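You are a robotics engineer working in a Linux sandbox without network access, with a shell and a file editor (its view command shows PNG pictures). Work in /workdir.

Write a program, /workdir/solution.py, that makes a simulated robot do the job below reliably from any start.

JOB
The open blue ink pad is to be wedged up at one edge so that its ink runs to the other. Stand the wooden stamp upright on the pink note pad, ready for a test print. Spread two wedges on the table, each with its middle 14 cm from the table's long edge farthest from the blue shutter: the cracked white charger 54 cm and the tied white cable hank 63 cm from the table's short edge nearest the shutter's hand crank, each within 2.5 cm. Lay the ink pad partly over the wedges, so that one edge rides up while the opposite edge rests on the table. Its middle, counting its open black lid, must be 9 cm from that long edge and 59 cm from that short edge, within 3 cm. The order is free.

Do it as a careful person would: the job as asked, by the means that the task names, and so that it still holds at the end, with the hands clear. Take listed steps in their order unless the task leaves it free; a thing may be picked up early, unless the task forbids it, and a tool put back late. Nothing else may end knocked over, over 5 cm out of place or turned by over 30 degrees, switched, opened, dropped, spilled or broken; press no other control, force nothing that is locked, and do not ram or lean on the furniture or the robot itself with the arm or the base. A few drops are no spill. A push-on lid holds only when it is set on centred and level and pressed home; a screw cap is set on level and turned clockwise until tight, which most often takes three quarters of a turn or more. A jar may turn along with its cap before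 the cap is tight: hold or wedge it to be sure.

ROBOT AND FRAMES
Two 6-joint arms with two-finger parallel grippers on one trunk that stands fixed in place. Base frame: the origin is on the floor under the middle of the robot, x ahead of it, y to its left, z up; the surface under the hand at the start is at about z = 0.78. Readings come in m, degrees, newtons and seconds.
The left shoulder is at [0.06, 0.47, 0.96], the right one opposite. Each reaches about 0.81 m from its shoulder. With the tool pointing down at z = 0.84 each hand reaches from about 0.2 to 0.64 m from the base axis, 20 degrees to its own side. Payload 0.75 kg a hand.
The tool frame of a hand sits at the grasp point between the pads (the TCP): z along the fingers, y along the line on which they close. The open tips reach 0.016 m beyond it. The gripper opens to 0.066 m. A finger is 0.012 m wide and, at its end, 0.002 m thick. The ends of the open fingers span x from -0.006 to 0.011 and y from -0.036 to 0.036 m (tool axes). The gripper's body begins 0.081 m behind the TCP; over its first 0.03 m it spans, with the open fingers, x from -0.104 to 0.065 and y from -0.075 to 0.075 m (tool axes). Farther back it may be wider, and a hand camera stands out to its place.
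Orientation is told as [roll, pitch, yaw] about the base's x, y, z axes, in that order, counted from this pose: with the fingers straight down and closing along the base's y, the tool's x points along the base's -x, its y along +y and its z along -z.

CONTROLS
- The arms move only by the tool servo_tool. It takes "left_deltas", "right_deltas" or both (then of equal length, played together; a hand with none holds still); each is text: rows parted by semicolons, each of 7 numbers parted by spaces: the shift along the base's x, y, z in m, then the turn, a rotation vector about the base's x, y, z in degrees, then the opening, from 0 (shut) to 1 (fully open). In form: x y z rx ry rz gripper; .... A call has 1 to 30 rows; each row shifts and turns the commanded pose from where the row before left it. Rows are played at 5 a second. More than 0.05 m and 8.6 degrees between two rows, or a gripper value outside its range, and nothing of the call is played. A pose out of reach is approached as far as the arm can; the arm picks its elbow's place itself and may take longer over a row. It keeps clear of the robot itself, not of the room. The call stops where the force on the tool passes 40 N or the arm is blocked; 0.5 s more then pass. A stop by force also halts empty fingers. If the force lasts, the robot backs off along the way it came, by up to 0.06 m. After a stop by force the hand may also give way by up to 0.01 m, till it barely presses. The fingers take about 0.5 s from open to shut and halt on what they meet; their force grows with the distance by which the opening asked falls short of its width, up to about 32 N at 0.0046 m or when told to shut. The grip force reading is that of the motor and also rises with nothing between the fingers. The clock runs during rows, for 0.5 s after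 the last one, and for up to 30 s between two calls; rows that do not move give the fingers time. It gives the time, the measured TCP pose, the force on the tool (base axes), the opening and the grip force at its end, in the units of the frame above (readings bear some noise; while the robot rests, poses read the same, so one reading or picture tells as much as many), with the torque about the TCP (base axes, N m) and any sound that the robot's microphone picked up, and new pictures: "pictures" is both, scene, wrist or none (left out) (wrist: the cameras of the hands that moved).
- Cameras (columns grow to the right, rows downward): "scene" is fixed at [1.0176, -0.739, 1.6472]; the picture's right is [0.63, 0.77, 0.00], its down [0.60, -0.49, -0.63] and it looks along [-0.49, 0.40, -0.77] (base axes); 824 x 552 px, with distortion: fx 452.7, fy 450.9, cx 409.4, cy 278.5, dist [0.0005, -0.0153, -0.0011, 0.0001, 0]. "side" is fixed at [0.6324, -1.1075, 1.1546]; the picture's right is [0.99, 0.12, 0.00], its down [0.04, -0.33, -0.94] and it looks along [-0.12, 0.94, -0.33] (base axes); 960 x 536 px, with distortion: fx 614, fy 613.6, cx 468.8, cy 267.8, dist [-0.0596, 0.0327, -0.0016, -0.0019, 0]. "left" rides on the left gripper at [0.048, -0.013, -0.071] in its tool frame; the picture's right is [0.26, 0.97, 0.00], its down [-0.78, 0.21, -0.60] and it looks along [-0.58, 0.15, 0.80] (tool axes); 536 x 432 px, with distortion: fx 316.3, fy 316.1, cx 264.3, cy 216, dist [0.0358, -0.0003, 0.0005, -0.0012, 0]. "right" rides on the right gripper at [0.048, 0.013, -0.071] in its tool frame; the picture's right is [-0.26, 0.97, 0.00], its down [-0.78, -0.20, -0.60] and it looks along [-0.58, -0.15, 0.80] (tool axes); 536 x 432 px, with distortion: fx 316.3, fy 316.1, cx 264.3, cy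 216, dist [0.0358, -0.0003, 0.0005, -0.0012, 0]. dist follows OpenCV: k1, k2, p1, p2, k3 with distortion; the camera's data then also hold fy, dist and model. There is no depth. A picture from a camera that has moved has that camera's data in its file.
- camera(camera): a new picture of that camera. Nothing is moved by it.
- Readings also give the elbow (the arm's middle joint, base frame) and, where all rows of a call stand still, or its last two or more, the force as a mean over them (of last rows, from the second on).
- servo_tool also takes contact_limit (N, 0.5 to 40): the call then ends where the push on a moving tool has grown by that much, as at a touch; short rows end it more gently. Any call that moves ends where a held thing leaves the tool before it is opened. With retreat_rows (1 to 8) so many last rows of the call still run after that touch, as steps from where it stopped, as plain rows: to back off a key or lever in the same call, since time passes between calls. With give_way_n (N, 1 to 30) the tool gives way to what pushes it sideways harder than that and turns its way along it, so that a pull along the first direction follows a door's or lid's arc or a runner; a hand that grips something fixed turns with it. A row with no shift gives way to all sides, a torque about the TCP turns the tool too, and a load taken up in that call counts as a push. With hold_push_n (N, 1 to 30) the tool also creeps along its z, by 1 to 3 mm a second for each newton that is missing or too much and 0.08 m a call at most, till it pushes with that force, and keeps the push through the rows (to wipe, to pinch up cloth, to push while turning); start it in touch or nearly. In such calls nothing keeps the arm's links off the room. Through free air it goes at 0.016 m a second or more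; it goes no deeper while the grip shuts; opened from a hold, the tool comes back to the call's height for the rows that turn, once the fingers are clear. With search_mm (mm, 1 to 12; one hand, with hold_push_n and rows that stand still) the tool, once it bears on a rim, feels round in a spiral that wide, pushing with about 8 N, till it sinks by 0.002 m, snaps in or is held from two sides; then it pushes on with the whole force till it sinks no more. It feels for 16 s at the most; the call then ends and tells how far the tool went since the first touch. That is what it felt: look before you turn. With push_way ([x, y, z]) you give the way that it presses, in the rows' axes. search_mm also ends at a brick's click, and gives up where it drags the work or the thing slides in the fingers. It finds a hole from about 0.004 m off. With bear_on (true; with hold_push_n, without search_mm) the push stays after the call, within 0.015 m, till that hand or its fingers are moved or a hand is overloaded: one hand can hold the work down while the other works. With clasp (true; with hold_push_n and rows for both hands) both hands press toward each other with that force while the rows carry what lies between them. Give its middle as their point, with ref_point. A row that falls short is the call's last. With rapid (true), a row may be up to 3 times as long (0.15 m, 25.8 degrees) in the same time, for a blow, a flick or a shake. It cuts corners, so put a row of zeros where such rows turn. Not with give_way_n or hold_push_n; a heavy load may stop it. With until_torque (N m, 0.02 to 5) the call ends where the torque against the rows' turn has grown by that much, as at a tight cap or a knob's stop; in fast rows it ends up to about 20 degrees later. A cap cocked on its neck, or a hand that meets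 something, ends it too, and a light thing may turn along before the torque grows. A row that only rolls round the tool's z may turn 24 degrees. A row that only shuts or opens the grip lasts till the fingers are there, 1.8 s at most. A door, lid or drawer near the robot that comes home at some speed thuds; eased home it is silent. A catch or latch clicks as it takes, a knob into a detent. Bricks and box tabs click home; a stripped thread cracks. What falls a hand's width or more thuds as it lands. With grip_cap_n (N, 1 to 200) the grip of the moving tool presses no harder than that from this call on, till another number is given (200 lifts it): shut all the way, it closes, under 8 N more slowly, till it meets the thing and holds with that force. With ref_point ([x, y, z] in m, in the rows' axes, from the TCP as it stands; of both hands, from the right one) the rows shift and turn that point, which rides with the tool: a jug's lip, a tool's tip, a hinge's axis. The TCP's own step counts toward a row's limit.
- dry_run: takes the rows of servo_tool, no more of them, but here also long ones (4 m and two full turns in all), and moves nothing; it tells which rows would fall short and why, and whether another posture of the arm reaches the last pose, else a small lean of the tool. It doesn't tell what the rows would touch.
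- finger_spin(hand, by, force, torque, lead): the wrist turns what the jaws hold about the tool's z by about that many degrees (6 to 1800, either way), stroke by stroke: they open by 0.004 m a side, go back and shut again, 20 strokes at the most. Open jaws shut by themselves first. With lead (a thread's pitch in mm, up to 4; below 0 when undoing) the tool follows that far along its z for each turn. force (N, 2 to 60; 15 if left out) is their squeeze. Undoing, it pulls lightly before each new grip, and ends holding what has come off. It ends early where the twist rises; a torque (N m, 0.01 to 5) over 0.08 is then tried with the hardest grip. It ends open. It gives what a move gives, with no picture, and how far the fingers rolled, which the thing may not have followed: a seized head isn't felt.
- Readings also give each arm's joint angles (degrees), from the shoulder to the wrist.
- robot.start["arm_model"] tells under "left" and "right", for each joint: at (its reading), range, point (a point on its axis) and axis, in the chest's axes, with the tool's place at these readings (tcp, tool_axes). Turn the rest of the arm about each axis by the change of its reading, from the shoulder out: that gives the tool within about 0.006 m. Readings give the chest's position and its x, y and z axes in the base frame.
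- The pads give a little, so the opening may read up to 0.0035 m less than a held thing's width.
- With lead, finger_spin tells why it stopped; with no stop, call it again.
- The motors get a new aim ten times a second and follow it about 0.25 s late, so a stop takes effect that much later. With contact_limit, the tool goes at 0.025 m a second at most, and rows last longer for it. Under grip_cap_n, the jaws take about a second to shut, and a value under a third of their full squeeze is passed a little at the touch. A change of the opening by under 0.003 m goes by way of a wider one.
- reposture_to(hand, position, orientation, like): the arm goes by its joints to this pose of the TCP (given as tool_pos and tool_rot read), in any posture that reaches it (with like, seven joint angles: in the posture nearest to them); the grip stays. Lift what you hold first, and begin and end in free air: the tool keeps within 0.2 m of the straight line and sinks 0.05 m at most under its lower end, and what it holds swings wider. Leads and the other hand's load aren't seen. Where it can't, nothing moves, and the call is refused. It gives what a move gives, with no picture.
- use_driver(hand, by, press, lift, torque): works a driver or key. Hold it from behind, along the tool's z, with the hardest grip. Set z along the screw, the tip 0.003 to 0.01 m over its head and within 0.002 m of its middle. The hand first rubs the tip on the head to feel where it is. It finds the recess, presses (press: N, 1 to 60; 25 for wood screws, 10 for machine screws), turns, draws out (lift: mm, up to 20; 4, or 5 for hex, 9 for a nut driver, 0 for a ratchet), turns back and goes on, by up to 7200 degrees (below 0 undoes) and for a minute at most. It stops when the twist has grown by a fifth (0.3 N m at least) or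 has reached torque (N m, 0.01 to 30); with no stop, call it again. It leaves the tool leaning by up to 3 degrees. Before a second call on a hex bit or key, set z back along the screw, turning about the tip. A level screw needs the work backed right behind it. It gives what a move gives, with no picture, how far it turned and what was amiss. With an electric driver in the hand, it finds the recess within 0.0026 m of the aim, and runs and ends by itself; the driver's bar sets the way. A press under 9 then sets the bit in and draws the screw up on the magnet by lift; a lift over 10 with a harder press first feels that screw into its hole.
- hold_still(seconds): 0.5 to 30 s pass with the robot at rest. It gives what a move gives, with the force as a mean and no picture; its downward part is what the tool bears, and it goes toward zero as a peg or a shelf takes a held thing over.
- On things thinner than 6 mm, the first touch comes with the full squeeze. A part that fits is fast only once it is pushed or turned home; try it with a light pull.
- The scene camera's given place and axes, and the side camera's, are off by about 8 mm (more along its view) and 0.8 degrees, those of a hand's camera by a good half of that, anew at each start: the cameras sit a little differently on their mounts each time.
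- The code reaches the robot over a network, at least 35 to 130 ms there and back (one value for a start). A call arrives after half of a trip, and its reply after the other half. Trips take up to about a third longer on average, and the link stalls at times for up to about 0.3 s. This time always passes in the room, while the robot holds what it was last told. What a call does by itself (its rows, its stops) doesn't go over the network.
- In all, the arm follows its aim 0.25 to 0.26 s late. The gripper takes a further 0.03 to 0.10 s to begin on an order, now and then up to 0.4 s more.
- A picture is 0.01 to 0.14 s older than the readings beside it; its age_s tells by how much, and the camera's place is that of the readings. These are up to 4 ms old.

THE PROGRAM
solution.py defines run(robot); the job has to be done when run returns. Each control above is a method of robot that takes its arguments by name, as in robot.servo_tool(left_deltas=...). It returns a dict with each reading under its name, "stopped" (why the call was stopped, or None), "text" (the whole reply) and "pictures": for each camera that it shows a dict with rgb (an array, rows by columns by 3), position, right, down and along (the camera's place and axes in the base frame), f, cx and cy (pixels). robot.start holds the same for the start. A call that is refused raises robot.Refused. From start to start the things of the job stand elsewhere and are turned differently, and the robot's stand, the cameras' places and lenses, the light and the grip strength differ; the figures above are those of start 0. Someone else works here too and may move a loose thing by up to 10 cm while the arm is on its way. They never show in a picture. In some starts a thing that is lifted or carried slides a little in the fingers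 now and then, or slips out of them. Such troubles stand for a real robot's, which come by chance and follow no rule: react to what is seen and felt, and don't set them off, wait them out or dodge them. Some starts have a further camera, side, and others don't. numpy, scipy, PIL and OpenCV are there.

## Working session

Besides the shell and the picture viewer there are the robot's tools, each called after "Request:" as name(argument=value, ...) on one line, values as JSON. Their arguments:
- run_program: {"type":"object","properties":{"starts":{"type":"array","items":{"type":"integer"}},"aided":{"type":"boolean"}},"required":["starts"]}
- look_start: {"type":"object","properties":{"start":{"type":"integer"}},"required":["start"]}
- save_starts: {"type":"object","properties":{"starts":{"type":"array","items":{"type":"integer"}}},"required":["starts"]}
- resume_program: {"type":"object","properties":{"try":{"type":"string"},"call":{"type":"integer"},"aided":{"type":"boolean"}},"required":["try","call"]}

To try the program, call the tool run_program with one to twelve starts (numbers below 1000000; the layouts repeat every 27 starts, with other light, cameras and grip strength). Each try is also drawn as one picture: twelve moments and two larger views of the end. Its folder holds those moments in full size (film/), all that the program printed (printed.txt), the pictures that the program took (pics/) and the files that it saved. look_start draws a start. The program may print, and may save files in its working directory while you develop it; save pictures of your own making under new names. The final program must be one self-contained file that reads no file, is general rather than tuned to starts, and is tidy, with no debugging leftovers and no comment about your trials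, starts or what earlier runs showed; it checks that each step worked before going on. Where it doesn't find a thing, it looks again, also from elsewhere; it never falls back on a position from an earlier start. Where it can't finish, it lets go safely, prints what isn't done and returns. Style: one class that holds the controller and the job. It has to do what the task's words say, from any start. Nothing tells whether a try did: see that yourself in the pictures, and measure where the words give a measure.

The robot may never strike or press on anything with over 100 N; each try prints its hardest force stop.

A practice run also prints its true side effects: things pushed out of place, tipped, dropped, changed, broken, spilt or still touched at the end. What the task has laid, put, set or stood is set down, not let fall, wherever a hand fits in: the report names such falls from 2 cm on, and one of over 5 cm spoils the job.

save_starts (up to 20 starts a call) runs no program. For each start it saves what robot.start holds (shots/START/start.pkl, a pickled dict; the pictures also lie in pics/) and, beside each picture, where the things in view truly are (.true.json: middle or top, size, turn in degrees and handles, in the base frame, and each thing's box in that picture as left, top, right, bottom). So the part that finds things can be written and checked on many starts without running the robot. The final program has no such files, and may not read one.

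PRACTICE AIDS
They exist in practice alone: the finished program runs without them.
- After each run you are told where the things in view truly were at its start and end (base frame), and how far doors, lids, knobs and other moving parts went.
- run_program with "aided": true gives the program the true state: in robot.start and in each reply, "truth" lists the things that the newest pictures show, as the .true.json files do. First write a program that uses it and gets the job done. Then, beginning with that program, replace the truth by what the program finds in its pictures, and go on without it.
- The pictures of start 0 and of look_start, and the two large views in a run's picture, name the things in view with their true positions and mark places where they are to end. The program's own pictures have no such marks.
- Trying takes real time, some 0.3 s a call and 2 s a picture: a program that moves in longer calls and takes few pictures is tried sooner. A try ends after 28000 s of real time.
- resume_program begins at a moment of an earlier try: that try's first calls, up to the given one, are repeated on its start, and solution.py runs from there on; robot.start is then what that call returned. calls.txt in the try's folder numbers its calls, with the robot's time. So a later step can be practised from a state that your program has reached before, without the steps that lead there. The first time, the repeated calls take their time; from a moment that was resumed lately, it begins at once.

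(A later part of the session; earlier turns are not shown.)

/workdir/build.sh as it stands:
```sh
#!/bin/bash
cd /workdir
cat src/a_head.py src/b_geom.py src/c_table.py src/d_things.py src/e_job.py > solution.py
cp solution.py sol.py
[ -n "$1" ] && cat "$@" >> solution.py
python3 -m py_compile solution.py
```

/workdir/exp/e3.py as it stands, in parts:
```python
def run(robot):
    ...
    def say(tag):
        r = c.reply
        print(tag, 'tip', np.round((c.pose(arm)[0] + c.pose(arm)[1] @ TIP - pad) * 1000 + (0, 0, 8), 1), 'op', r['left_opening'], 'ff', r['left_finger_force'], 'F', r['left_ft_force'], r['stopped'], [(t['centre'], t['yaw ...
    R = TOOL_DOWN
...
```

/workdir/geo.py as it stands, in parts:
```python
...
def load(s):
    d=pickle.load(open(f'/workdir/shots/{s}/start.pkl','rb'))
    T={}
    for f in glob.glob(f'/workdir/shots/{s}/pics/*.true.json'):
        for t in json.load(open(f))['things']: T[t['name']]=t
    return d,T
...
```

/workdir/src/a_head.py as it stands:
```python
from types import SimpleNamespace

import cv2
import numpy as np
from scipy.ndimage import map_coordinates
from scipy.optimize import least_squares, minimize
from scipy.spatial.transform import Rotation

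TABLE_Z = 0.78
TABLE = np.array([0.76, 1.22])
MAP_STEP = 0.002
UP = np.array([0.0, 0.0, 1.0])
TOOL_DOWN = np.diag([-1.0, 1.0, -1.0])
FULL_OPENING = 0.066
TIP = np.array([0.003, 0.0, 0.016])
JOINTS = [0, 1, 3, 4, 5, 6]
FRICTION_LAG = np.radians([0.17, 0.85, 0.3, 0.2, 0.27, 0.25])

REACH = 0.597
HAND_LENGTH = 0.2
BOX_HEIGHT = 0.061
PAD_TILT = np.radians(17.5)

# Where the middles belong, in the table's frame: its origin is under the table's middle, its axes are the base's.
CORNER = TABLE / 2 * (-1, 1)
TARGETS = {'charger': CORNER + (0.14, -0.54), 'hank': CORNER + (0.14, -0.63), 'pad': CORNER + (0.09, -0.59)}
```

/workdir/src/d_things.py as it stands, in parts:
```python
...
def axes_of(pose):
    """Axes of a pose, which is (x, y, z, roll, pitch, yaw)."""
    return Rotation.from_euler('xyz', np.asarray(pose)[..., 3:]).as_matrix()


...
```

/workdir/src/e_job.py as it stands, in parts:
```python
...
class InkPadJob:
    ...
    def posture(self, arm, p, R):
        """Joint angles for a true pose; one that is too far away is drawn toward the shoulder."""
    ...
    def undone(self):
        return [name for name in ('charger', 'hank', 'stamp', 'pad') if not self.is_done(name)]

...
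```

```bash
cd /workdir; sed -n 1,330p src/e_job.py
```

```text
# ---------------------------------------------------------------- the controller and the job

class InkPadJob:
    """Spreads the wedges, stands the stamp on the notes and lays the ink pad over the wedges.

    Poses are true poses in the table's frame. The hands find theirs from the table's grain.
    """

    def __init__(self, robot):
        self.robot = robot
        self.centre = np.zeros(3)
        self.scene = self.map = None
        self.poses = {}
        self.arms = [self.make_arm(name) for name in ('left', 'right')]
        self.read(robot.start)

    # ------------------------------------------------------------ arms

    def make_arm(self, name):
        model, chest = self.robot.start['arm_model'][name], np.array(self.robot.start['chest position'])
        axes = np.array(model['axis'])[JOINTS]
        return SimpleNamespace(
            name=name, axes=axes / np.linalg.norm(axes, axis=1, keepdims=True), q0=np.radians(model['at'])[JOINTS],
            points=np.array(model['point'])[JOINTS] + chest, limits=np.radians(model['range'])[JOINTS],
            p0=np.array(model['tcp']) + chest, R0=Rotation.from_matrix(np.array(model['tool_axes']).T).as_matrix(),
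            lag=np.zeros(6), order=FULL_OPENING, mount=None, postures=[], errors=[], weights=None, load=None)

    def read(self, reply):
        for arm in self.arms:
            arm.p = np.array(reply[f'{arm.name}_tool_pos'])
            arm.R = Rotation.from_euler('xyz', reply[f'{arm.name}_tool_rot'], degrees=True).as_matrix() @ TOOL_DOWN
            arm.q = joint_angles(arm, arm.p, arm.R, np.radians(reply[f'{arm.name}_joint angles'])[JOINTS])
            arm.opening = reply[f'{arm.name}_opening']

    def error(self, arm, q):
        """The shift and the turn that take the read tool pose to the true one."""
        error = error_kernel(arm, [q], arm.postures) @ arm.weights if arm.postures else np.zeros(6)
        return error[:3] - self.centre, turn(error[3:])

    def learn_error(self, arm, p, R):
        arm.postures.append(arm.q)
        arm.errors.append(np.r_[p + self.centre - arm.p, turn_between(arm.R, R)])
        noise = np.diag(np.tile(np.repeat([0.001, 0.004], 3), len(arm.errors)) ** 2)
        arm.weights = np.linalg.solve(error_kernel(arm, arm.postures, arm.postures) + noise, np.concatenate(arm.errors))

    def hand(self, arm, q=None):
        """The true pose of the hand, now or in a posture."""
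        p, R = (arm.p, arm.R) if q is None else tool_pose(arm, q)[:2]
        shift, twist = self.error(arm, arm.q if q is None else q)
        return p + shift, twist @ R

    def posture(self, arm, p, R):
        """Joint angles for a true pose; one that is too far away is drawn toward the shoulder."""
        wrist = p + self.centre - HAND_LENGTH * R[:, 2] - arm.points[1]
        heading = -np.arctan2(wrist[1], wrist[0])
        q = np.array([heading, 0.3, 1.4, 0.0, 1.2, heading + np.arctan2(-R[0, 1], R[1, 1])])
        for _ in range(2):
            shift, twist = self.error(arm, q)
            at, axes = p - shift, twist.T @ R
            wrist = at - HAND_LENGTH * axes[:, 2] - arm.points[1]
            excess = max(0.0, 1 - np.sqrt(REACH ** 2 - wrist[2] ** 2) / np.linalg.norm(wrist[:2]))
            q = joint_angles(arm, at - excess * wrist * (1, 1, 0), axes, q)
        return (q + np.pi) % (2 * np.pi) - np.pi

    def play(self, arm, rows, **options):
        for first in range(0, len(rows), 30):
            text = ';'.join(' '.join(f'{value:.5f}' for value in (*row, arm.order / FULL_OPENING))
                            for row in rows[first:first + 30])
            reply = self.robot.servo_tool(**{f'{arm.name}_deltas': text}, **options)
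            self.read(reply)
            if reply['stopped']:
                arm.lag = np.zeros(6)
                raise RuntimeError(f'the {arm.name} arm stopped: {reply["stopped"]}')
        return reply

    def move(self, arm, *poses, step=0.025):
        """Go through the poses in straight lines, with each joint led by as much as its friction holds it back."""
        q, aim, rows = arm.q, tool_pose(arm, arm.q + arm.lag), []
        for pose in poses:
            q_from, q_to = q, self.posture(arm, *pose)
            p_from, p_to = tool_pose(arm, q_from)[0], tool_pose(arm, q_to)[0]
            count = int(max(np.linalg.norm(p_to - p_from), 0.22 * abs(q_to - q_from).max()) / step) + 1
            for share in np.arange(1, count + 1) / count:
                between = q_from + share * (q_to - q_from)
                ahead = joint_angles(arm, p_from + share * (p_to - p_from), tool_pose(arm, between)[1], between)
                arm.lag = np.clip(arm.lag + 15 * (ahead - q), -FRICTION_LAG, FRICTION_LAG)
                q, before, aim = ahead, aim, tool_pose(arm, ahead + arm.lag)
                row = np.r_[aim[0] - before[0], np.degrees(turn_between(before[1], aim[1]))]
                parts = int(max(np.linalg.norm(row[:3]) / 0.045, np.linalg.norm(row[3:]) / 8)) + 1
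                rows += [row / parts] * parts
        self.play(arm, rows + [np.zeros(6)])

    def settle(self, arm, p, R):
        """Correct what is left of a move's error, in free air."""
        for _ in range(2):
            at, axes = self.hand(arm)
            if np.linalg.norm((at - p) * (1, 1, 0.5)) > 0.002 or np.linalg.norm(turn_between(axes, R)) > 0.02:
                self.move(arm, (p, R))

    def grip(self, arm, opening):
        if opening != arm.order:
            arm.order = opening
            self.play(arm, [np.zeros(6)] * 3)

    def obstacles(self, *ignored):
        stand = np.array([-TABLE[0] / 2 - 0.22, 0, TABLE_Z]), np.eye(3), np.array([0.2, 1.0, 0.07])
        return [stand] + [solid for name, pose in self.poses.items() if name not in (*ignored, 'sheet')
                          for solid in solids(name, pose)]

    def route_gap(self, arm, postures, obstacles):
        """The least room around the hand and its load on the way through the postures."""
        least = 1.0
        for q_from, q_to in zip(postures, postures[1:]):
            p_from, p_to = self.hand(arm, q_from)[0], self.hand(arm, q_to)[0]
            twist = self.error(arm, (q_from + q_to) / 2)[1]
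            count = int(max(np.linalg.norm(p_to - p_from), 0.1 * abs(q_to - q_from).max()) / 0.015) + 2
            for share in np.linspace(0, 1, count):
                p, R = p_from + share * (p_to - p_from), twist @ tool_pose(arm, q_from + share * (q_to - q_from))[1]
                least = min(least, hand_gap(p, R, max(arm.order, arm.opening), obstacles))
                if arm.load:
                    points = arm.load.points @ R.T + p
                    least = min(least, gap(points, obstacles), points[:, 2].min() - TABLE_Z)
        return least

    def route(self, arm, p, R):
        """Waypoints of the lowest clear way from the hand's pose to another."""
        at, axes = self.hand(arm)
        obstacles = self.obstacles(arm.load.name) if arm.load else self.obstacles()
        margin = 0.012 if arm.load else 0.02
        aside = np.cross(UP, p - at) / (np.linalg.norm((p - at)[:2]) + 0.02)
        options = []
        for rise in (0.0, 0.008, 0.016, 0.028, 0.045, 0.07, 0.1, 0.14):
            a, b = (np.r_[end[:2], max(at[2], p[2]) + rise] for end in (at, p))
            q_a, q_b = self.posture(arm, a, axes), self.posture(arm, b, R)
            for detour in (0.0, 0.05, -0.05, 0.1, -0.1) if arm.load else (0.0,):
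                via = [((a + b) / 2 + detour * aside, self.hand(arm, (q_a + q_b) / 2)[1])] if detour else []
                room = self.route_gap(arm, [q_a, *(self.posture(arm, *pose) for pose in via), q_b], obstacles)
                options.append((room, [(a, axes), *via, (b, R), (p, R)]))
                if room >= margin:
                    return options[-1][1]
        return max(options, key=lambda option: option[0])[1]

    def travel(self, arm, p, R):
        self.move(arm, *self.route(arm, p, R))

    def park(self, arm):
        p = arm.points[1] * (1, 0.7, 1) + (0.17, 0, 0.06) - self.centre
        if np.linalg.norm(self.hand(arm)[0] - p) > 0.03:
            self.travel(arm, p, yawed(np.arctan2(-0.3 * arm.points[1][1], 0.3)) @ TOOL_DOWN)
        self.grip(arm, FULL_OPENING)

    # ------------------------------------------------------------ seeing

    def scene_view(self):
        view = make_view(self.robot.camera(camera='scene')['pictures']['scene'])
        return moved(view, self.scene.R, self.scene.C) if self.scene else view

    def map_table(self):
        for _ in range(4):
            found = find_table(self.scene_view())
            if found:
                self.scene, self.centre = found
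                self.map = top_view(self.scene, GROUND)
                return
        raise RuntimeError('the table was not found')

    def hand_view(self, arm, measure=True):
        """A picture from the hand, at its true pose and with the fingers blanked."""
        view = make_view(self.play(arm, [np.zeros(6)], pictures='wrist')['pictures'][arm.name])
        mount = moved(view, arm.R.T @ view.R, (view.C - arm.p) @ arm.R)
        if not arm.mount and arm.order == FULL_OPENING:
            arm.mount = find_mount(mount, arm.opening)
            if arm.mount:
                arm.postures, arm.errors = [], []
        mount = arm.mount or mount
        p, R = self.hand(arm)
        view = moved(view, R @ mount.R, p + R @ mount.C)
        found = measure and locate(view, self.map, p, (0.02, 0.006) if arm.postures else (0.05, 0.012))
        if found:
            R = found.R @ mount.R.T
            self.learn_error(arm, found.C - R @ mount.C, R)
            p, R = self.hand(arm)
            view = moved(view, R @ mount.R, p + R @ mount.C)
        return blanked(view, [points @ R.T + p for points in fingers(arm.opening)])

    def view_from_above(self, arm, place):
        """Go where the hand's camera has a good view of the place, and take it."""
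        for other in self.arms:
            if other is not arm:
                self.park(other)
        away = place[:2] + self.centre[:2] - arm.points[1][:2]
        axes = yawed(np.arctan2(away[1], away[0]))
        self.grip(arm, FULL_OPENING)
        for back, height in ((0.045, 0.135), (0.07, 0.17), (0.02, 0.2)):
            known = len(arm.postures)
            self.travel(arm, np.r_[place[:2], place[2] + height] - back * axes[:, 0], axes @ TOOL_DOWN)
            view = self.hand_view(arm)
            if arm.mount and len(arm.postures) != known:
                break
        return view

    def rests(self, name):
        """The ways in which a thing may rest, as (z, roll, pitch)."""
        if name == 'pad':
            return [(TABLE_Z + BOX_HEIGHT, 0, 0), (TABLE_Z, 0, 0), (TABLE_Z + 0.055 * np.sin(PAD_TILT), 0, -PAD_TILT)]
        if name == 'stamp':
            return [(TABLE_Z, 0, 0), (TABLE_Z + 0.016, np.pi / 2, 0)]
        return [(TABLE_Z, 0, 0)]

    def on_notes(self, pose, within=0.038):
        notes = self.poses.get('notes')
        return notes is not None and abs((pose[:3] - notes[:3]) @ axes_of(notes))[:2].max() < within

    def spot(self, view, name, hiders, near=None, rests=None):
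        """The likeness and the pose of a thing in a view, sought near a pose or all over the table."""
        view = blanked(view, [body for other in hiders if other in self.poses and other not in (name, 'notes')
                              and (name, other) != ('pad', 'box') for body in bodies(other, self.poses[other])])
        low, high = (-TABLE / 2, TABLE / 2) if near is None else (near[:2] - 0.14, near[:2] + 0.14)
        results = [search(view, name, low, high, rest) for rest in rests or self.rests(name)]
        fit, pose = max(results, key=lambda result: result[0])
        if fit > 0 and name == 'pad' and near is not None:
            fit, pose = refine(view, name, pose, (0.004, 0.004, 0.008, 0.05, 0.08, 0.03), rounds=22)
        if fit > 0 and name == 'stamp' and pose[3] < 0.5 and self.on_notes(pose):
            fit, pose = refine(view, name, pose + (0, 0, 0.01, 0, 0, 0), (0.006, 0.006, 0, 0, 0, 0.1))
        return fit, pose

    def inspect(self, view, name):
        """Update a thing's pose from a hand's view; tells whether it was there."""
        fit, pose = self.spot(view, name, self.poses, near=self.poses[name])
        if fit > 0.4:
            self.poses[name] = pose
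            if name == 'pad' and pose[2] > TABLE_Z + 0.75 * BOX_HEIGHT:
                self.poses['box'] = np.r_[pose[:2], TABLE_Z, 0, 0, pose[5]]
        return fit > 0.4

    def survey(self):
        """Bring all poses up to date: with the scene camera, and with the hands' for what it doesn't show."""
        for arm in self.arms:
            self.park(arm)
        view, hiders, missing = self.scene_view(), ['box'], []
        for name in ('stack', 'pad', 'sheet', 'notes', 'stamp', 'charger', 'hank'):
            known = self.poses.get(name)
            if known is None or name not in ('stack', 'sheet'):
                rests = None
                if name == 'pad':
                    rests = self.rests(name)[:1] if known is None else [known[2:5]]
                fit, pose = self.spot(view, name, hiders, rests=rests)
                if fit > 0.4 and (known is None or self.shift(name, known, pose) > 0.012):
                    self.poses[name] = pose
                    if name == 'pad' and 'box' not in self.poses:
                        self.poses['box'] = np.r_[pose[:2], TABLE_Z, 0, 0, pose[5]]
                elif fit <= 0.4 and name not in ('stack', 'sheet'):
                    missing.append(name)
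            hiders.append(name)
        for name in missing:
            self.seek(name)

    def shift(self, name, a, b):
        """How far the place where a thing is gripped lies apart in two of its poses."""
        point = getattr(MODELS[name], 'grip', (0, 0, 0))
        return np.linalg.norm(a[:3] + axes_of(a) @ point - b[:3] - axes_of(b) @ point)

    def nearest_arm(self, place):
        return min(self.arms, key=lambda arm: np.linalg.norm(place[:2] + self.centre[:2] - arm.points[1][:2]))

    def seek(self, name):
        """Look for a thing with the hands' cameras: where it was, and then all over the near side of the table."""
        if name in self.poses:
            pose = self.poses[name]
            if self.inspect(self.view_from_above(self.nearest_arm(pose), pose), name):
                return
            del self.poses[name]
        for y, x in ((y, x) for y in (-0.4, -0.2, 0.0, 0.2, 0.4) for x in (-0.28, -0.1)):
            place = np.array([x, y, TABLE_Z + 0.1])
            fit, pose = self.spot(self.view_from_above(self.nearest_arm(place), place), name, self.poses)
            if fit > 0.5:
                self.poses[name] = pose
                return

    # ------------------------------------------------------------ where things belong

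    def crest(self, name, pose):
        """The x and the height of the edge on which a wedge bears the pad."""
        points = MODELS[name].crest @ axes_of(pose).T
        return pose[0] + points[:, 0].min(), points[0, 2]

    def is_done(self, name):
        pose = self.poses.get(name)
        if pose is None:
            return False
        if name == 'stamp':
            return pose[3] < 0.5 and self.on_notes(pose, within=0.014)
        middle = pose[:3] + axes_of(pose) @ (0, 0, 0.008)
        placed = np.linalg.norm(middle[:2] - TARGETS[name]) < (0.024 if name == 'pad' else 0.019)
        if name == 'pad':
            lowest = bodies(name, pose)[0][:, 2].min()
            return placed and 0.17 < np.arccos(axes_of(pose)[2, 2]) < 0.45 and lowest < TABLE_Z + 0.007
        return placed and (self.is_done('pad') or self.crest(name, pose)[0] < TARGETS['pad'][0] + 0.045)

    def goals(self, name):
        """Poses that finish a thing, each with a cost."""
        foot = TARGETS['pad'][0] - 0.047
        if name == 'stamp':
            notes = self.poses['notes']
            return [(0.3 * np.sin(2 * angle) ** 2, notes + (0, 0, 0.01, 0, 0, angle)) for angle in np.arange(16) * np.pi / 8]
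        if name == 'pad':
            crests = [self.crest(wedge, self.poses[wedge]) for wedge in ('charger', 'hank')]
            (x_high, high), (x_low, low) = crests
            foot = np.clip(x_low - low * (x_high - x_low) / (high - low), foot - 0.012, foot + 0.006)
            tilt = max(np.arctan2(height, x - foot) for x, height in crests)
            middle = foot + 0.055 * np.cos(tilt), TARGETS['pad'][1], TABLE_Z + 0.055 * np.sin(tilt)
            return [(0.0, np.r_[middle, 0, -tilt, 0]), (1.0, np.r_[middle, 0, tilt, np.pi])]
        other, slope, goals = 'hank' if name == 'charger' else 'charger', np.tan(PAD_TILT), []
        if self.is_done(other):
            x, height = self.crest(other, self.poses[other])
            slope = height / (x - foot)
        for square in np.arange(0, 2 * np.pi, np.pi / 2 if name == 'charger' else np.pi):
            for skew in (0.0, 0.2, -0.2, 0.4, -0.4):
                pose = np.r_[TARGETS[name], TABLE_Z, 0, 0, square + skew]
                x, height = self.crest(name, pose)
                wanted = foot + height / slope - x
                pose[0] += np.clip(wanted, -0.011, 0.011)
                goals.append((4 * skew ** 2 + (wanted / 0.025) ** 2, pose))
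        return goals

    def rest_stops(self, name):
        """Poses in which a thing can wait where both hands reach it."""
        zone = [(np.r_[TARGETS['pad'] + (0.02, 0), TABLE_Z], np.eye(3), np.array([0.1, 0.1, 0.1]))]
```

```bash
cd /workdir; sed -n '331,$p' src/e_job.py; cat t17.py geo.py
```

```text
        stops = []
        for place in grid((-0.31, -0.35), (-0.08, 0.4), 0.05, TABLE_Z).reshape(-1, 3):
            far = [np.linalg.norm(place[:2] + self.centre[:2] - arm.points[1][:2]) for arm in self.arms]
            for yaw in (0.0,) if name == 'pad' else np.arange(8) * np.pi / 4:
                pose = np.r_[place, 0, 0, yaw]
                points = np.concatenate(bodies(name, pose))
                if np.linalg.norm(place[:2] - self.poses[name][:2]) > 0.04 and gap(points, self.obstacles(name)) > 0.025:
                    if name in ('charger', 'hank') or gap(points, zone) > 0:
                        stops.append((10 * (np.linalg.norm(place[:2] - TARGETS['pad']) if name == 'pad' else max(far)), pose))
        return sorted(stops, key=lambda stop: stop[0])[:80]

    # ------------------------------------------------------------ planning a grasp

    def grasps(self, name):
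        """Poses of the hand around a thing, each with a cost."""
        model, pose = MODELS[name], self.poses[name]
        axes = axes_of(pose)
        point = pose[:3] + axes @ model.grip
        if name == 'pad':
            return [(0.0, point - R @ TIP, R) for R in (axes @ TOOL_DOWN, axes @ yawed(np.pi) @ TOOL_DOWN)]
        headings, rolls = np.array([0, np.pi]), (0, 0.13, -0.13, 0.26, -0.26)
        if name == 'stamp':
            headings, rolls = np.arange(12) * np.pi / 6 if pose[3] < 0.5 else headings + np.pi / 2, (0,)
        tips, grasps = np.concatenate(fingers(model.opening)) - TIP, []
        for heading in pose[5] + headings:
            for pitch in np.linspace(-0.8, 0.8, 15):
                for roll in rolls:
                    R = yawed(heading) @ turn((roll, 0, 0)) @ turn((0, pitch, 0)) @ TOOL_DOWN
                    depth = min(0.022, (point[2] + (tips @ R[2]).min() - TABLE_Z - 0.003) / -R[2, 2])
                    if depth > 0:
                        grasps.append(((pitch / 0.8) ** 2 + (roll / 0.26) ** 2, point + depth * R[:, 2] - R @ TIP, R))
        return grasps

    def stretch_cost(self, arm, p, R):
        shift, twist = self.error(arm, arm.postures[-1] if arm.postures else arm.q)
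        stretch = np.linalg.norm(p - shift - HAND_LENGTH * R[..., 2] @ twist - arm.points[1], axis=-1)
        return np.where(stretch < REACH, 0.8 * ((stretch - 0.56).clip(0) / 0.035) ** 2, np.inf)

    def pose_cost(self, arm, name, p, R, obstacles):
        """The cost of a hand's pose for its lack of room and for its posture."""
        room = min(hand_gap(p - back * R[:, 2], R, MODELS[name].opening, obstacles) for back in (0, 0.025, 0.05))
        if room < 0.004:
            return np.inf
        q = self.posture(arm, p, R)
        at, axes = self.hand(arm, q)
        if np.linalg.norm(at - p) > 0.003 or np.linalg.norm(turn_between(axes, R)) > 0.02 or q[4] < 0.15 \
                or (q < arm.limits[:, 0] + 0.12).any() or (q > arm.limits[:, 1] - 0.12).any():
            return np.inf
        return (max(0, 0.02 - room) / 0.014) ** 2 + 0.5 * (q[5] / np.pi) ** 2 + 0.2 * q[3] ** 2 + 4 * max(0, 0.5 - q[4]) ** 2

    def plan(self, name, goals, arms):
        """The cheapest way to take a thing to one of the goals, or None."""
        start, obstacles = self.poses[name], self.obstacles(name)
        beside = self.obstacles(name, *{'pad': ('charger', 'hank'), 'stamp': ('notes',)}.get(name, ()))
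        goals = [(cost, goal) for cost, goal in goals if gap(np.concatenate(bodies(name, goal)), beside) > 0.005]
        if not goals:
            return None
        costs, places, turns = map(np.array, zip(*self.grasps(name)))
        changes = np.array([axes_of(goal) @ axes_of(start).T for _, goal in goals])
        ends = (places - start[:3]) @ changes.transpose(0, 2, 1) + np.array([goal[None, :3] for _, goal in goals])
        end_turns = changes[:, None] @ turns
        lean = 0.0 if name == 'pad' else 0.5 * (np.arccos(-end_turns[..., 2, 2].clip(-1, 1)) / 0.8) ** 2
        best = None
        for arm in arms:
            totals = costs + self.stretch_cost(arm, places, turns) + self.stretch_cost(arm, ends, end_turns) + lean
            totals += np.array([[cost] for cost, _ in goals])
            picks, tried = {}, 0
            for i, j in zip(*np.unravel_index(np.argsort(totals, axis=None), totals.shape)):
                if totals[i, j] >= (best.cost if best else np.inf) or tried > 200:
                    break
                if j not in picks:
                    picks[j] = self.pose_cost(arm, name, places[j], turns[j], obstacles)
                cost = totals[i, j] + picks[j]
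                if cost < (best.cost if best else np.inf):
                    cost, tried = cost + self.pose_cost(arm, name, ends[i, j], end_turns[i, j], obstacles), tried + 1
                if cost < (best.cost if best else np.inf):
                    best = SimpleNamespace(cost=cost, name=name, arm=arm, pick=(places[j], turns[j]), goal=goals[i][1])
        return best

    # ------------------------------------------------------------ moving a thing

    def transfer(self, plan, goals):
        """Look at the goal and at the thing, take the thing there and look at the result."""
        arm, name = plan.arm, plan.name
        view = self.view_from_above(arm, plan.goal)
        for support in {'stamp': ('notes',), 'pad': ('charger', 'hank')}.get(name, ()):
            if np.linalg.norm(self.poses[support][:2] - plan.goal[:2]) < 0.1:
                self.inspect(view, support)
        if not self.inspect(self.view_from_above(arm, self.poses[name] + 0.03 * (name == 'stamp') * np.eye(6)[2]), name):
            raise RuntimeError(f'the {name} is not where it was')
        plan = self.plan(name, goals(name), [arm])
        if not plan:
            raise RuntimeError(f'the {arm.name} hand cannot move the {name} from where it is')
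        self.pick(arm, name, *plan.pick)
        self.put(arm, name, plan.goal)
        self.inspect(self.view_from_above(arm, plan.goal + 0.03 * (name == 'stamp') * np.eye(6)[2]), name)

    def pick(self, arm, name, p, R):
        model, planned = MODELS[name], self.poses[name]
        point = planned[:3] + axes_of(planned) @ model.grip
        self.travel(arm, p - 0.065 * R[:, 2] + 0.015 * R[:, 0], R)
        if not self.inspect(self.hand_view(arm), name) or self.shift(name, planned, self.poses[name]) > 0.015:
            raise RuntimeError(f'the {name} has moved')
        pose = self.poses[name]
        p = p + pose[:3] + axes_of(pose) @ model.grip - point
        if name != 'stamp':
            R = yawed((pose[5] - planned[5] + np.pi / 2) % np.pi - np.pi / 2) @ R
            if abs(np.sin(pose[5] - planned[5])) > 0.25:
                raise RuntimeError(f'the {name} has turned')
        self.grip(arm, model.opening)
        near = p - (0.015 if name == 'pad' else 0.035) * R[:, 2]
        self.move(arm, (near, R), step=0.012)
        self.settle(arm, near, R)
        self.move(arm, (p + 0.004 * (name == 'pad') * R[:, 2], R), step=0.005)
        self.grip(arm, 0.0)
        p, R = self.hand(arm)
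        if not 0.4 * model.width < arm.opening < model.width + 0.008:
            raise RuntimeError(f'the fingers missed the {name}')
        origin = pose[:3] + R[:, 1] * (R[:, 1] @ (p - pose[:3] - axes_of(pose) @ model.grip)) * (1, 1, 0)
        points = np.concatenate(bodies(name, np.r_[origin, pose[3:]]))
        arm.load = SimpleNamespace(name=name, points=(points - p) @ R, p=(origin - p) @ R, R=R.T @ axes_of(pose))
        self.move(arm, (p + 0.018 * UP, R), step=0.006)
        self.check_hold(arm)

    def check_hold(self, arm):
        if arm.opening < 0.4 * MODELS[arm.load.name].width:
            raise RuntimeError(f'the {arm.load.name} has left the fingers')

    def holding(self, arm, pose, lift=0.0):
        """The hand's pose when its load is at a pose."""
        R = axes_of(pose) @ arm.load.R.T
        return pose[:3] + lift * UP - R @ arm.load.p, R

    def put(self, arm, name, goal):
        self.travel(arm, *self.holding(arm, goal * (1, 1, 1, 0, 0, 1), 0.035 if name == 'pad' else 0.018))
        self.check_hold(arm)
        self.move(arm, self.holding(arm, goal, 0.012), step=0.008)
        self.settle(arm, *self.holding(arm, goal, 0.012))
        self.move(arm, self.holding(arm, goal, -0.003), step=0.004)
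        self.poses[name] = goal.copy()
        self.let_go(arm, 0.012 if name == 'pad' else MODELS[name].opening)

    def let_go(self, arm, opening):
        arm.load = None
        self.grip(arm, opening)
        p, R = self.hand(arm)
        self.move(arm, (p - 0.05 * R[:, 2], R), step=0.01)

    def recover(self):
        """After a mishap: set down what is still held, and get the fingers clear."""
        for arm in self.arms:
            p, R = self.hand(arm)
            if arm.load and arm.opening > 0.4 * MODELS[arm.load.name].width:
                points = arm.load.points @ R.T + p
                obstacles, drop = self.obstacles(arm.load.name), 0.0
                while gap(points - drop * UP, obstacles) > 0.001 and points[:, 2].min() - drop > TABLE_Z:
                    drop += 0.001
                self.move(arm, (p - drop * UP, R), step=0.005)
            if arm.order < FULL_OPENING or p[2] < TABLE_Z + 0.1:
                self.let_go(arm, min(FULL_OPENING, arm.opening + 0.015))

    # ------------------------------------------------------------ the job

    def undone(self):
        return [name for name in ('charger', 'hank', 'stamp', 'pad') if not self.is_done(name)]

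    def step(self):
        """Move one thing on: to its goal or, where none can go there, to a rest stop. Tells whether one could move."""
        undone = self.undone()
        wedged = 'charger' not in undone and 'hank' not in undone
        ready = [name for name in undone if name in self.poses and (wedged or name != 'pad')
                 and (name != 'stamp' or 'notes' in self.poses)]
        plans = [plan for plan in (self.plan(name, self.goals(name), self.arms) for name in ready) if plan]
        plans = [plan for plan in plans if plan.name != 'pad'] or plans
        if plans:
            self.transfer(next((plan for plan in plans if plan.cost < 3.5), plans[0]), self.goals)
            return True
        in_the_way = ['pad'] if 'pad' in self.poses and not wedged \
            and np.linalg.norm(self.poses['pad'][:2] - TARGETS['pad']) < 0.12 else []
        for name in in_the_way + ready:
            plan = self.plan(name, self.rest_stops(name), self.arms)
            if plan:
                self.transfer(plan, self.rest_stops)
                return True
        return False

    def run(self):
        for _ in range(16):
            try:
                self.recover()
                if not self.scene:
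                    for arm in self.arms:
                        self.park(arm)
                    self.map_table()
                self.survey()
                if not self.undone() or not self.step():
                    break
            except (RuntimeError, self.robot.Refused) as mishap:
                print(f'Looking again, because {mishap}.')
        else:
            self.recover()
        for arm in self.arms:
            self.park(arm)
        print(f'Not done: {", ".join(self.undone())}.' if self.undone() else 'The job is done.')


def run(robot):
    InkPadJob(robot).run()
import numpy as np, pickle, time, sys
import sol as S
from geo import load
class Rb: pass
NAMES={'pad':('ink pad',0),'notes':('sticky notes',0),'stamp':('rubber stamp',0),'charger':('cracked wall charger',-90),'hank':('tied cable hank',90)}
def setup(s):
    d,T=load(s); r=Rb(); r.start=d
    j=S.InkPadJob(r); j.centre=np.r_[T['packing table']['top'][:2],0]
    for k,(n,dy) in NAMES.items():
        t=T[n]; j.poses[k]=np.r_[np.r_[t['centre'][:2],t['foot_top_z'][0]]-j.centre,0,0,np.radians(t['yaw']+dy)]
    j.poses['box']=np.r_[j.poses['pad'][:2],.78,0,0,0]
    j.poses['stack']=np.array([.093,-.321,.78,0,0,.05])
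    return j
if __name__=='__main__':
  for s in range(int(sys.argv[1]),int(sys.argv[2])):
    j=setup(s); t=time.time(); log=[]
    def transfer(plan,goals):
        p,R=plan.pick; a=plan.arm; st=j.poses[plan.name]
        ch=S.axes_of(plan.goal)@S.axes_of(st).T
        p2,R2=ch@(p-st[:3])+plan.goal[:3],ch@R
        q=np.degrees(j.posture(a,p,R)); q2=np.degrees(j.posture(a,p2,R2))
        log.append(f"{plan.name[:3]}{'*' if goals!=j.goals else ''} {a.name[0]} c{plan.cost:.1f} lean{np.degrees(np.arccos(-R[2,2])):.0f} roll{np.degrees(np.arcsin(R[2,1])):.0f} J3 {q[2]:.0f}/{q2[2]:.0f} J6 {q[5]:.0f}/{q2[5]:.0f} yaw{np.degrees(plan.goal[5]):.0f}")
        j.poses[plan.name]=plan.goal
    j.transfer=transfer
    for k in range(8):
        if not j.undone() or not j.step(): break
    print(s,' | '.join(log),j.undone(),round(time.time()-t,1),flush=True)
import numpy as np, cv2, json, pickle, glob
def load(s):
    d=pickle.load(open(f'/workdir/shots/{s}/start.pkl','rb'))
    T={}
    for f in glob.glob(f'/workdir/shots/{s}/pics/*.true.json'):
        for t in json.load(open(f))['things']: T[t['name']]=t
    return d,T
def KD(p):
    return np.array([[p['f'],0,p['cx']],[0,p.get('fy',p['f']),p['cy']],[0,0,1.]]),np.array(p.get('dist',[0]*5),float)
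def RC(p):
    R=np.array([p['right'],p['down'],p['along']],float)
    u,_,vt=np.linalg.svd(R); return u@vt,np.array(p['position'],float)
def proj(p,P):
    R,C=RC(p);K,D=KD(p)
    Q=(np.asarray(P,float).reshape(-1,3)-C)@R.T
    return cv2.projectPoints(Q,np.zeros(3),np.zeros(3),K,D)[0].reshape(-1,2)
def ortho(p,x0,x1,y0,y1,z,res):
    # picture: up=+x, left=+y
    xs=np.arange(x1,x0,-res);ys=np.arange(y1,y0,-res)
    X,Y=np.meshgrid(xs,ys,indexing='ij')
    uv=proj(p,np.stack([X,Y,np.full_like(X,z)],-1)).reshape(X.shape+(2,)).astype(np.float32)
    return cv2.remap(p['rgb'],uv[...,0],uv[...,1],cv2.INTER_CUBIC)
```

```bash
cd /workdir; cat exp/e4.py | head -80; python3 - <<'E'
from geo import load
d,T=load(7)
for k,v in T.items(): print(k,{a:b for a,b in v.items() if a not in('box','name')})
E
```

```text
def run(robot):
    import pickle
    c = Core(robot)
    T = {t['name']: t for t in robot.start['truth']}
    centre = np.r_[T['packing table']['top'][:2], 0]
    arm = c.arms[1]
    out = []
    for name, zs in (('cracked wall charger', (0.1, 0.05)), ('rubber stamp', (0.12, 0.085)), ('tied cable hank', (0.1, 0.045)), ('sticky notes', (0.06,))):
        P = np.array(T[name]['centre']) - centre
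        P[2] = TABLE_Z
        for yaw, pitch, back in ((0, 0, 0), (30, -30, 0.02), (60, -42, 0.04)) if name != 'sticky notes' else ((0, 0, 0),):
            R = yawed(np.radians(yaw)) @ turn((0, np.radians(pitch), 0)) @ TOOL_DOWN
            for z in zs:
                p = P + z * UP - R @ TIP - yawed(np.radians(yaw)) @ (back + z * abs(np.sin(np.radians(pitch))), 0, 0)
                w = p - arm.shift - 0.2 * (arm.twist.T @ R)[:, 2] - arm.points[1]
                d = np.linalg.norm(w)
                if d > 0.59: p = p - w * (1, 1, 0) / d * (d - 0.59) * 1.05
                if z == zs[0]:
                    c.move(arm, (np.r_[c.pose(arm)[0][:2], 0.91], c.pose(arm)[1]), (np.r_[p[:2], 0.91], R), (p, R))
                else:
                    c.move(arm, (p, R))
                print(name, yaw, pitch, z, np.round(np.degrees(arm.q)), np.round((c.pose(arm)[0] - p) * 1000))
                v = c.look(arm)
                out.append((name, dict(R=v.R, C=v.C, rgb=v.rgb.astype(np.uint8), f=v.f, c=v.c, dist=v.dist), c.pose(arm)))
    pickle.dump((out, T), open('views.pkl', 'wb'))
rubber stamp {'centre': [0.475, -0.358, 0.819], 'size': [0.062, 0.032, 0.078], 'yaw': -94.0, 'tilt': 0, 'foot_top_z': [0.78, 0.858], 'handles': [[0.475, -0.358, 0.841]]}
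sticky notes {'centre': [0.441, -0.126, 0.785], 'size': [0.076, 0.076, 0.01], 'yaw': 106.0, 'tilt': 0, 'foot_top_z': [0.78, 0.79]}
cracked wall charger {'centre': [0.513, -0.241, 0.793], 'size': [0.046, 0.07, 0.026], 'yaw': 85.0, 'tilt': 0, 'foot_top_z': [0.78, 0.806]}
packing table {'top': [0.63, 0.05, 0.78], 'size': [1.16, 0.7], 'yaw': -90.0}
tied cable hank {'centre': [0.519, 0.02, 0.788], 'size': [0.026, 0.088, 0.016], 'yaw': -90.0, 'tilt': 0, 'foot_top_z': [0.78, 0.796]}
ink pad {'centre': [0.45, 0.295, 0.849], 'size': [0.11, 0.144, 0.016], 'yaw': 0.0, 'tilt': 0, 'foot_top_z': [0.841, 0.857]}
seal label {'centre': [0.657, -0.319, 0.837], 'size': [0.012, 0.009, 0.0], 'yaw': 96.0, 'tilt': 90, 'foot_top_z': [0.832, 0.841]}
seal end of the sealed speaker box marked f {'centre': [0.661, -0.232, 0.903], 'moves': 'turns', 'axis': [-0.08, 1.0, 0.0], 'pivot': [0.657, -0.232, 0.903], 'now': 90.0, 'shut_open': [0.0, 90.0]}
flap of the sealed speaker box marked f {'centre': [0.658, -0.231, 0.874], 'handles': [[0.657, -0.231, 0.9]], 'moves': 'turns', 'axis': [0.08, -1.0, 0.0], 'pivot': [0.657, -0.231, 0.842], 'now': -0.0, 'shut_open': [0.0, 70.0]}
seal end of the loosely sealed speaker box {'centre': [0.657, -0.321, 0.907], 'moves': 'turns', 'axis': [-0.09, 1.0, 0.0], 'pivot': [0.656, -0.321, 0.903], 'now': 22.0, 'shut_open': [0.0, 90.0]}
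flap of the loosely sealed speaker box {'centre': [0.657, -0.322, 0.874], 'handles': [[0.656, -0.322, 0.9]], 'moves': 'turns', 'axis': [0.09, -1.0, 0.0], 'pivot': [0.656, -0.322, 0.842], 'now': -0.0, 'shut_open': [0.0, 70.0]}
flap of the unsealed speaker box {'centre': [0.45, 0.23, 0.812], 'handles': [[0.45, 0.228, 0.838]], 'moves': 'turns', 'axis': [1.0, 0.0, 0.0], 'pivot': [0.45, 0.229, 0.78], 'now': 0.0, 'shut_open': [0.0, 70.0]}
flap of the sealed speaker box marked d {'centre': [0.659, -0.23, 0.812], 'handles': [[0.658, -0.23, 0.838]], 'moves': 'turns', 'axis': [0.13, -0.99, 0.0], 'pivot': [0.658, -0.23, 0.78], 'now': 0.0, 'shut_open': [0.0, 70.0]}
```

```bash
cd /workdir; ls runs/008_start7 | head -30; cat runs/008_start7/calls.txt | head -20; python3 t17.py 0 27
```

```text
calls.txt
film
film.png
pics
printed.txt
solution.py
views.pkl
1 5.8 s servo_tool
2 5.9 s camera
3 7.6 s servo_tool
4 7.7 s camera
5 13.2 s servo_tool
6 13.3 s camera
7 15.2 s servo_tool
8 15.4 s camera
9 21.2 s servo_tool
10 21.3 s camera
11 23.1 s servo_tool
12 23.3 s camera
13 30.1 s servo_tool
14 30.2 s camera
15 31.8 s servo_tool
16 32.0 s camera
17 36.9 s servo_tool
18 37.0 s camera
19 38.8 s servo_tool
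20 38.9 s camera
0 cha l c0.6 lean13 roll0 J3 52/79 J6 -145/-32 yaw90 | han r c0.6 lean10 roll7 J3 49/66 J6 49/64 yaw0 | sta r c0.0 lean0 roll0 J3 79/138 J6 -16/-8 yaw60 | pad l c0.4 lean0 roll0 J3 118/98 J6 40/81 yaw0 [] 2.6
1 cha r c1.5 lean33 roll-7 J3 58/51 J6 82/-55 yaw270 | han l c2.1 lean39 roll0 J3 50/63 J6 67/88 yaw0 | sta r c0.1 lean13 roll0 J3 58/107 J6 -16/15 yaw44 | pad l c0.3 lean0 roll0 J3 75/69 J6 28/67 yaw0 [] 1.3
2 cha r c1.5 lean27 roll-7 J3 73/41 J6 73/-46 yaw270 | han r c1.3 lean33 roll0 J3 46/73 J6 57/83 yaw0 | sta r c0.1 lean13 roll0 J3 57/109 J6 2/-24 yaw-73 | pad l c0.3 lean0 roll0 J3 85/69 J6 35/67 yaw0 [] 1.2
3 han l c0.1 lean0 roll0 J3 67/87 J6 28/55 yaw0 | sta r c0.0 lean0 roll0 J3 70/75 J6 -18/10 yaw264 ['charger', 'pad'] 2.7
4 cha r c2.0 lean40 roll-7 J3 69/44 J6 71/-42 yaw270 | han l c0.1 lean0 roll0 J3 69/86 J6 41/55 yaw0 | sta r c0.0 lean0 roll0 J3 105/120 J6 20/-2 yaw258 | pad l c0.3 lean0 roll0 J3 116/110 J6 12/81 yaw0 [] 1.6
5 cha r c3.0 lean40 roll-7 J3 56/43 J6 32/-15 yaw247 | han r c0.9 lean26 roll0 J3 54/48 J6 53/70 yaw0 | sta r c0.0 lean0 roll0 J3 77/60 J6 8/6 yaw-83 | pad l c0.3 lean0 roll0 J3 88/84 J6 17/67 yaw0 [] 1.5
6 cha r c1.2 lean27 roll7 J3 96/52 J6 23/130 yaw90 | han r c0.3 lean7 roll0 J3 69/49 J6 46/53 yaw0 | sta r c0.0 lean0 roll0 J3 59/131 J6 7/12 yaw-31 | pad l c0.3 lean0 roll0 J3 85/70 J6 35/67 yaw0 [] 2.0
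7 cha r c1.4 lean27 roll-7 J3 97/44 J6 66/-39 yaw90 | han l c1.1 lean26 roll0 J3 44/81 J6 60/81 yaw0 | sta r c0.0 lean0 roll0 J3 98/72 J6 -11/-4 yaw286 | pad l c0.3 lean0 roll0 J3 97/92 J6 24/74 yaw0 [] 1.8
8 cha r c1.8 lean21 roll-7 J3 40/53 J6 -63/-54 yaw101 | han l c0.6 lean20 roll0 J3 55/59 J6 59/71 yaw0 | sta r c0.0 lean0 roll0 J3 114/125 J6 -7/-5 yaw99 | pad l c0.3 lean0 roll0 J3 75/78 J6 33/74 yaw0 [] 2.1
9 cha r c2.8 lean40 roll-7 J3 69/43 J6 81/-15 yaw247 | sta r c0.0 lean0 roll0 J3 91/111 J6 -21/14 yaw111 ['hank', 'pad'] 2.3
10 han r c0.2 lean7 roll0 J3 60/64 J6 47/59 yaw0 | sta r c0.0 lean0 roll0 J3 78/116 J6 -9/9 yaw242 ['charger', 'pad'] 2.3
11 cha r c1.5 lean27 roll-7 J3 44/43 J6 18/-39 yaw90 | han l c0.3 lean7 roll0 J3 54/67 J6 63/58 yaw0 | sta r c0.0 lean0 roll0 J3 70/122 J6 -6/-18 yaw152 | pad l c0.3 lean0 roll0 J3 96/92 J6 25/74 yaw0 [] 2.3
12 cha r c1.4 lean33 roll0 J3 71/47 J6 49/131 yaw90 | han r c0.4 lean10 roll7 J3 56/55 J6 34/58 yaw0 | sta r c0.0 lean0 roll0 J3 84/125 J6 -16/16 yaw301 | pad l c0.3 lean0 roll0 J3 106/92 J6 37/74 yaw0 [] 2.1
13 cha r c0.6 lean20 roll0 J3 74/48 J6 26/-41 yaw90 | sta r c0.0 lean7 roll0 J3 62/115 J6 11/-30 yaw151 ['hank', 'pad'] 1.7
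14 cha r c1.1 lean26 roll0 J3 52/50 J6 132/-39 yaw90 | han r c0.3 lean7 roll0 J3 90/55 J6 56/65 yaw0 | sta r c0.0 lean0 roll0 J3 93/121 J6 -22/13 yaw347 | pad l c0.3 lean0 roll0 J3 94/98 J6 30/81 yaw0 [] 2.3
15 cha r c2.9 lean40 roll-7 J3 91/43 J6 -93/-15 yaw247 | sta r c0.0 lean0 roll0 J3 58/124 J6 11/6 yaw288 | han r c0.9 lean15 roll7 J3 48/47 J6 43/59 yaw0 | pad l c0.3 lean0 roll0 J3 97/84 J6 31/67 yaw0 [] 2.0
16 cha r c1.4 lean33 roll0 J3 77/47 J6 -25/131 yaw90 | han r c1.9 lean39 roll0 J3 49/67 J6 72/94 yaw0 | sta r c0.1 lean7 roll0 J3 64/128 J6 -0/45 yaw187 | pad l c0.3 lean0 roll0 J3 100/92 J6 32/74 yaw0 [] 1.8
17 cha r c2.1 lean33 roll-7 J3 46/46 J6 -70/-63 yaw101 | han l c0.4 lean7 roll0 J3 51/67 J6 45/58 yaw0 | sta r c0.3 lean20 roll0 J3 75/100 J6 27/-47 yaw192 | pad l c0.3 lean0 roll0 J3 98/92 J6 23/74 yaw0 [] 2.4
18 han l c0.9 lean15 roll-7 J3 63/42 J6 45/65 yaw0 | sta r c0.0 lean0 roll0 J3 74/113 J6 -12/-10 yaw242 ['charger', 'pad'] 2.3
19 cha r c2.1 lean40 roll-7 J3 77/44 J6 88/-42 yaw270 | han l c0.7 lean15 roll-7 J3 48/101 J6 46/67 yaw0 | sta r c0.0 lean0 roll0 J3 87/106 J6 -19/24 yaw111 | pad l c0.3 lean0 roll0 J3 99/110 J6 24/81 yaw0 [] 2.1
20 cha r c1.9 lean33 roll-7 J3 45/66 J6 24/-73 yaw101 | han r c0.4 lean0 roll0 J3 75/57 J6 45/54 yaw0 | sta r c0.0 lean0 roll0 J3 75/114 J6 -7/-2 yaw-13 | pad l c0.3 lean0 roll0 J3 68/78 J6 30/74 yaw0 [] 2.3
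21 cha r c3.0 lean40 roll7 J3 54/48 J6 -108/-29 yaw67 | han r c0.8 lean15 roll7 J3 64/49 J6 45/59 yaw0 | sta r c0.0 lean0 roll0 J3 83/115 J6 21/3 yaw175 | pad l c0.3 lean0 roll0 J3 107/85 J6 34/69 yaw0 [] 2.7
22 cha l c1.9 lean33 roll-7 J3 44/51 J6 138/-35 yaw90 | han r c0.5 lean13 roll0 J3 50/60 J6 55/71 yaw0 | sta r c0.0 lean0 roll0 J3 83/115 J6 6/-24 yaw90 | pad l c0.4 lean0 roll0 J3 118/98 J6 40/81 yaw0 [] 2.4
23 cha l c1.5 lean21 roll-7 J3 55/83 J6 139/31 yaw180 | sta r c0.0 lean0 roll0 J3 88/126 J6 24/-19 yaw14 ['hank', 'pad'] 2.5
24 cha r c1.5 lean27 roll-7 J3 97/43 J6 1/-39 yaw90 | han r c1.9 lean39 roll0 J3 49/67 J6 61/94 yaw0 | sta r c0.0 lean0 roll0 J3 75/113 J6 0/19 yaw73 | pad l c0.3 lean0 roll0 J3 67/92 J6 25/74 yaw0 [] 1.9
25 cha r c2.4 lean33 roll7 J3 61/43 J6 -93/147 yaw79 | han r c0.9 lean15 roll-7 J3 59/50 J6 51/-120 yaw180 | sta r c0.0 lean0 roll0 J3 78/123 J6 2/-18 yaw-56 | pad l c0.3 lean0 roll0 J3 106/85 J6 34/68 yaw0 [] 2.5
26 cha l c1.8 lean33 roll-7 J3 42/101 J6 33/-91 yaw270 | han l c0.2 lean7 roll0 J3 57/67 J6 40/58 yaw0 | sta r c0.2 lean13 roll0 J3 59/104 J6 10/17 yaw145 | pad l c0.3 lean0 roll0 J3 102/92 J6 16/74 yaw0 [] 1.1
```

```bash
cd /workdir; mkdir -p dev; cat > dev/log.py <<'E'


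# ======== DEV
import pickle, time as _time
_NAMES = {'pad': ('ink pad', 0), 'notes': ('sticky notes', 0), 'stamp': ('rubber stamp', 0),
          'charger': ('cracked wall charger', -90), 'hank': ('tied cable hank', 90)}


class Spy:
    def __init__(self, robot):
        self._r, self.start, self.Refused = robot, robot.start, robot.Refused
        self.truth, self.n, self.last, self.t = {}, 0, robot.start, 0.0
        self.note(robot.start)

    def note(self, reply):
        self.last = reply
        self.t = reply.get('time_s', self.t)
        for t in reply.get('truth') or []:
            self.truth[t['name']] = t

    def __getattr__(self, name):
        def call(**kw):
            reply = getattr(self._r, name)(**kw)
            self.n += 1
            self.note(reply)
            if reply.get('stopped'):
                print(f'  [{self.n}] STOP', reply['stopped'])
            for line in reply.get('text', '').split('\n'):
                if 'sound' in line or 'thud' in line:
                    print(f'  [{self.n}]', line[:150])
            return reply
        return call


_locate = locate
_LIKE = [0]


def locate(view, *a):
    r = _locate(view, *a)
    _LIKE[0] = view.memo.get('likeness', 0) * (1 if r else -1)
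    return r


class Dev(InkPadJob):
    records = []

    def say(self, *a):
        print(f'[{self.robot.n} {self.robot.t:.0f}s]', *a)

    def fmt(self, name, pose):
        if pose is None:
            return 'None'
        mid = pose[:3] + axes_of(pose) @ (0, 0, {'pad': .008, 'notes': .005, 'stamp': .039, 'charger': .013, 'hank': .008}.get(name, 0))
        s = '%.0f %.0f %.0f r%.0f p%.0f y%.0f' % (*(1000 * (mid - TABLE_Z * UP)), *np.degrees(pose[3:5]), (np.degrees(pose[5]) + 180) % 360 - 180)
        t = self.robot.truth.get(_NAMES.get(name, ('', 0))[0])
        if t and 'packing table' in self.robot.truth:
            c = np.array(t['centre']) - np.r_[self.robot.truth['packing table']['top'][:2], 0]
            s += ' | err %.0f %.0f %.0f y%.0f tilt%s' % (*(1000 * (mid - c)), (np.degrees(pose[5]) - t['yaw'] - _NAMES[name][1] + 180) % 360 - 180, t['tilt'])
        return s

    def spot(self, view, name, hiders, near=None, rests=None):
        fit, pose = super().spot(view, name, hiders, near, rests)
        hand = view.rgb.shape[1] < 700
        if hand or fit < 0.45:
            self.say('  spot', 'hand' if hand else 'scene', name, '%.2f' % fit, self.fmt(name, pose), 'loc %.2f' % _LIKE[0] if hand else '')
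        return fit, pose

    def hand_view(self, arm, *a, **k):
        _LIKE[0] = 0
        view = super().hand_view(arm, *a, **k)
        self.records.append(dict(n=self.robot.n, arm=arm.name, R=view.R, C=view.C, rgb=view.rgb.astype(np.uint8), f=view.f, c=view.c, dist=view.dist,
                                 hand=self.hand(arm), opening=arm.opening, poses={k: v.copy() for k, v in self.poses.items()}, truth=dict(self.robot.truth),
                                 like=_LIKE[0], q=arm.q, read=(arm.p, arm.R), load=arm.load and vars(arm.load)))
        return view

    def survey(self):
        first = not self.poses
        super().survey()
        self.say('survey', '; '.join(f'{n} {self.fmt(n, self.poses.get(n))}' for n in _NAMES if first or n in self.undone()), 'undone', self.undone())

    def pick(self, arm, name, p, R):
        self.say('pick', name, arm.name, 'lean %.0f roll %.0f' % (np.degrees(np.arccos(-R[2, 2])), np.degrees(np.arcsin(R[2, 1]))), np.round(np.degrees(self.posture(arm, p, R))))
        super().pick(arm, name, p, R)
        self.say('  held %.4f' % arm.opening)

    def put(self, arm, name, goal):
        self.say('put', name, self.fmt(name, goal).split('|')[0])
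        super().put(arm, name, goal)

    def let_go(self, arm, opening):
        self.say('  let go from %.4f' % arm.opening, 'F', self.robot.last.get(arm.name + '_ft_force'))
        super().let_go(arm, opening)


def run(robot):
    job = Dev(Spy(robot))
    t = _time.process_time()
    try:
        job.run()
    finally:
        print('cpu %.0f s, robot %.0f s, calls %d' % (_time.process_time() - t, job.robot.t, job.robot.n))
        pickle.dump(dict(records=job.records, centre=job.centre, scene=job.scene and (job.scene.R, job.scene.C), map=job.map), open('records.pkl', 'wb'))
E
./build.sh dev/log.py; echo ok
```

```text
ok
```

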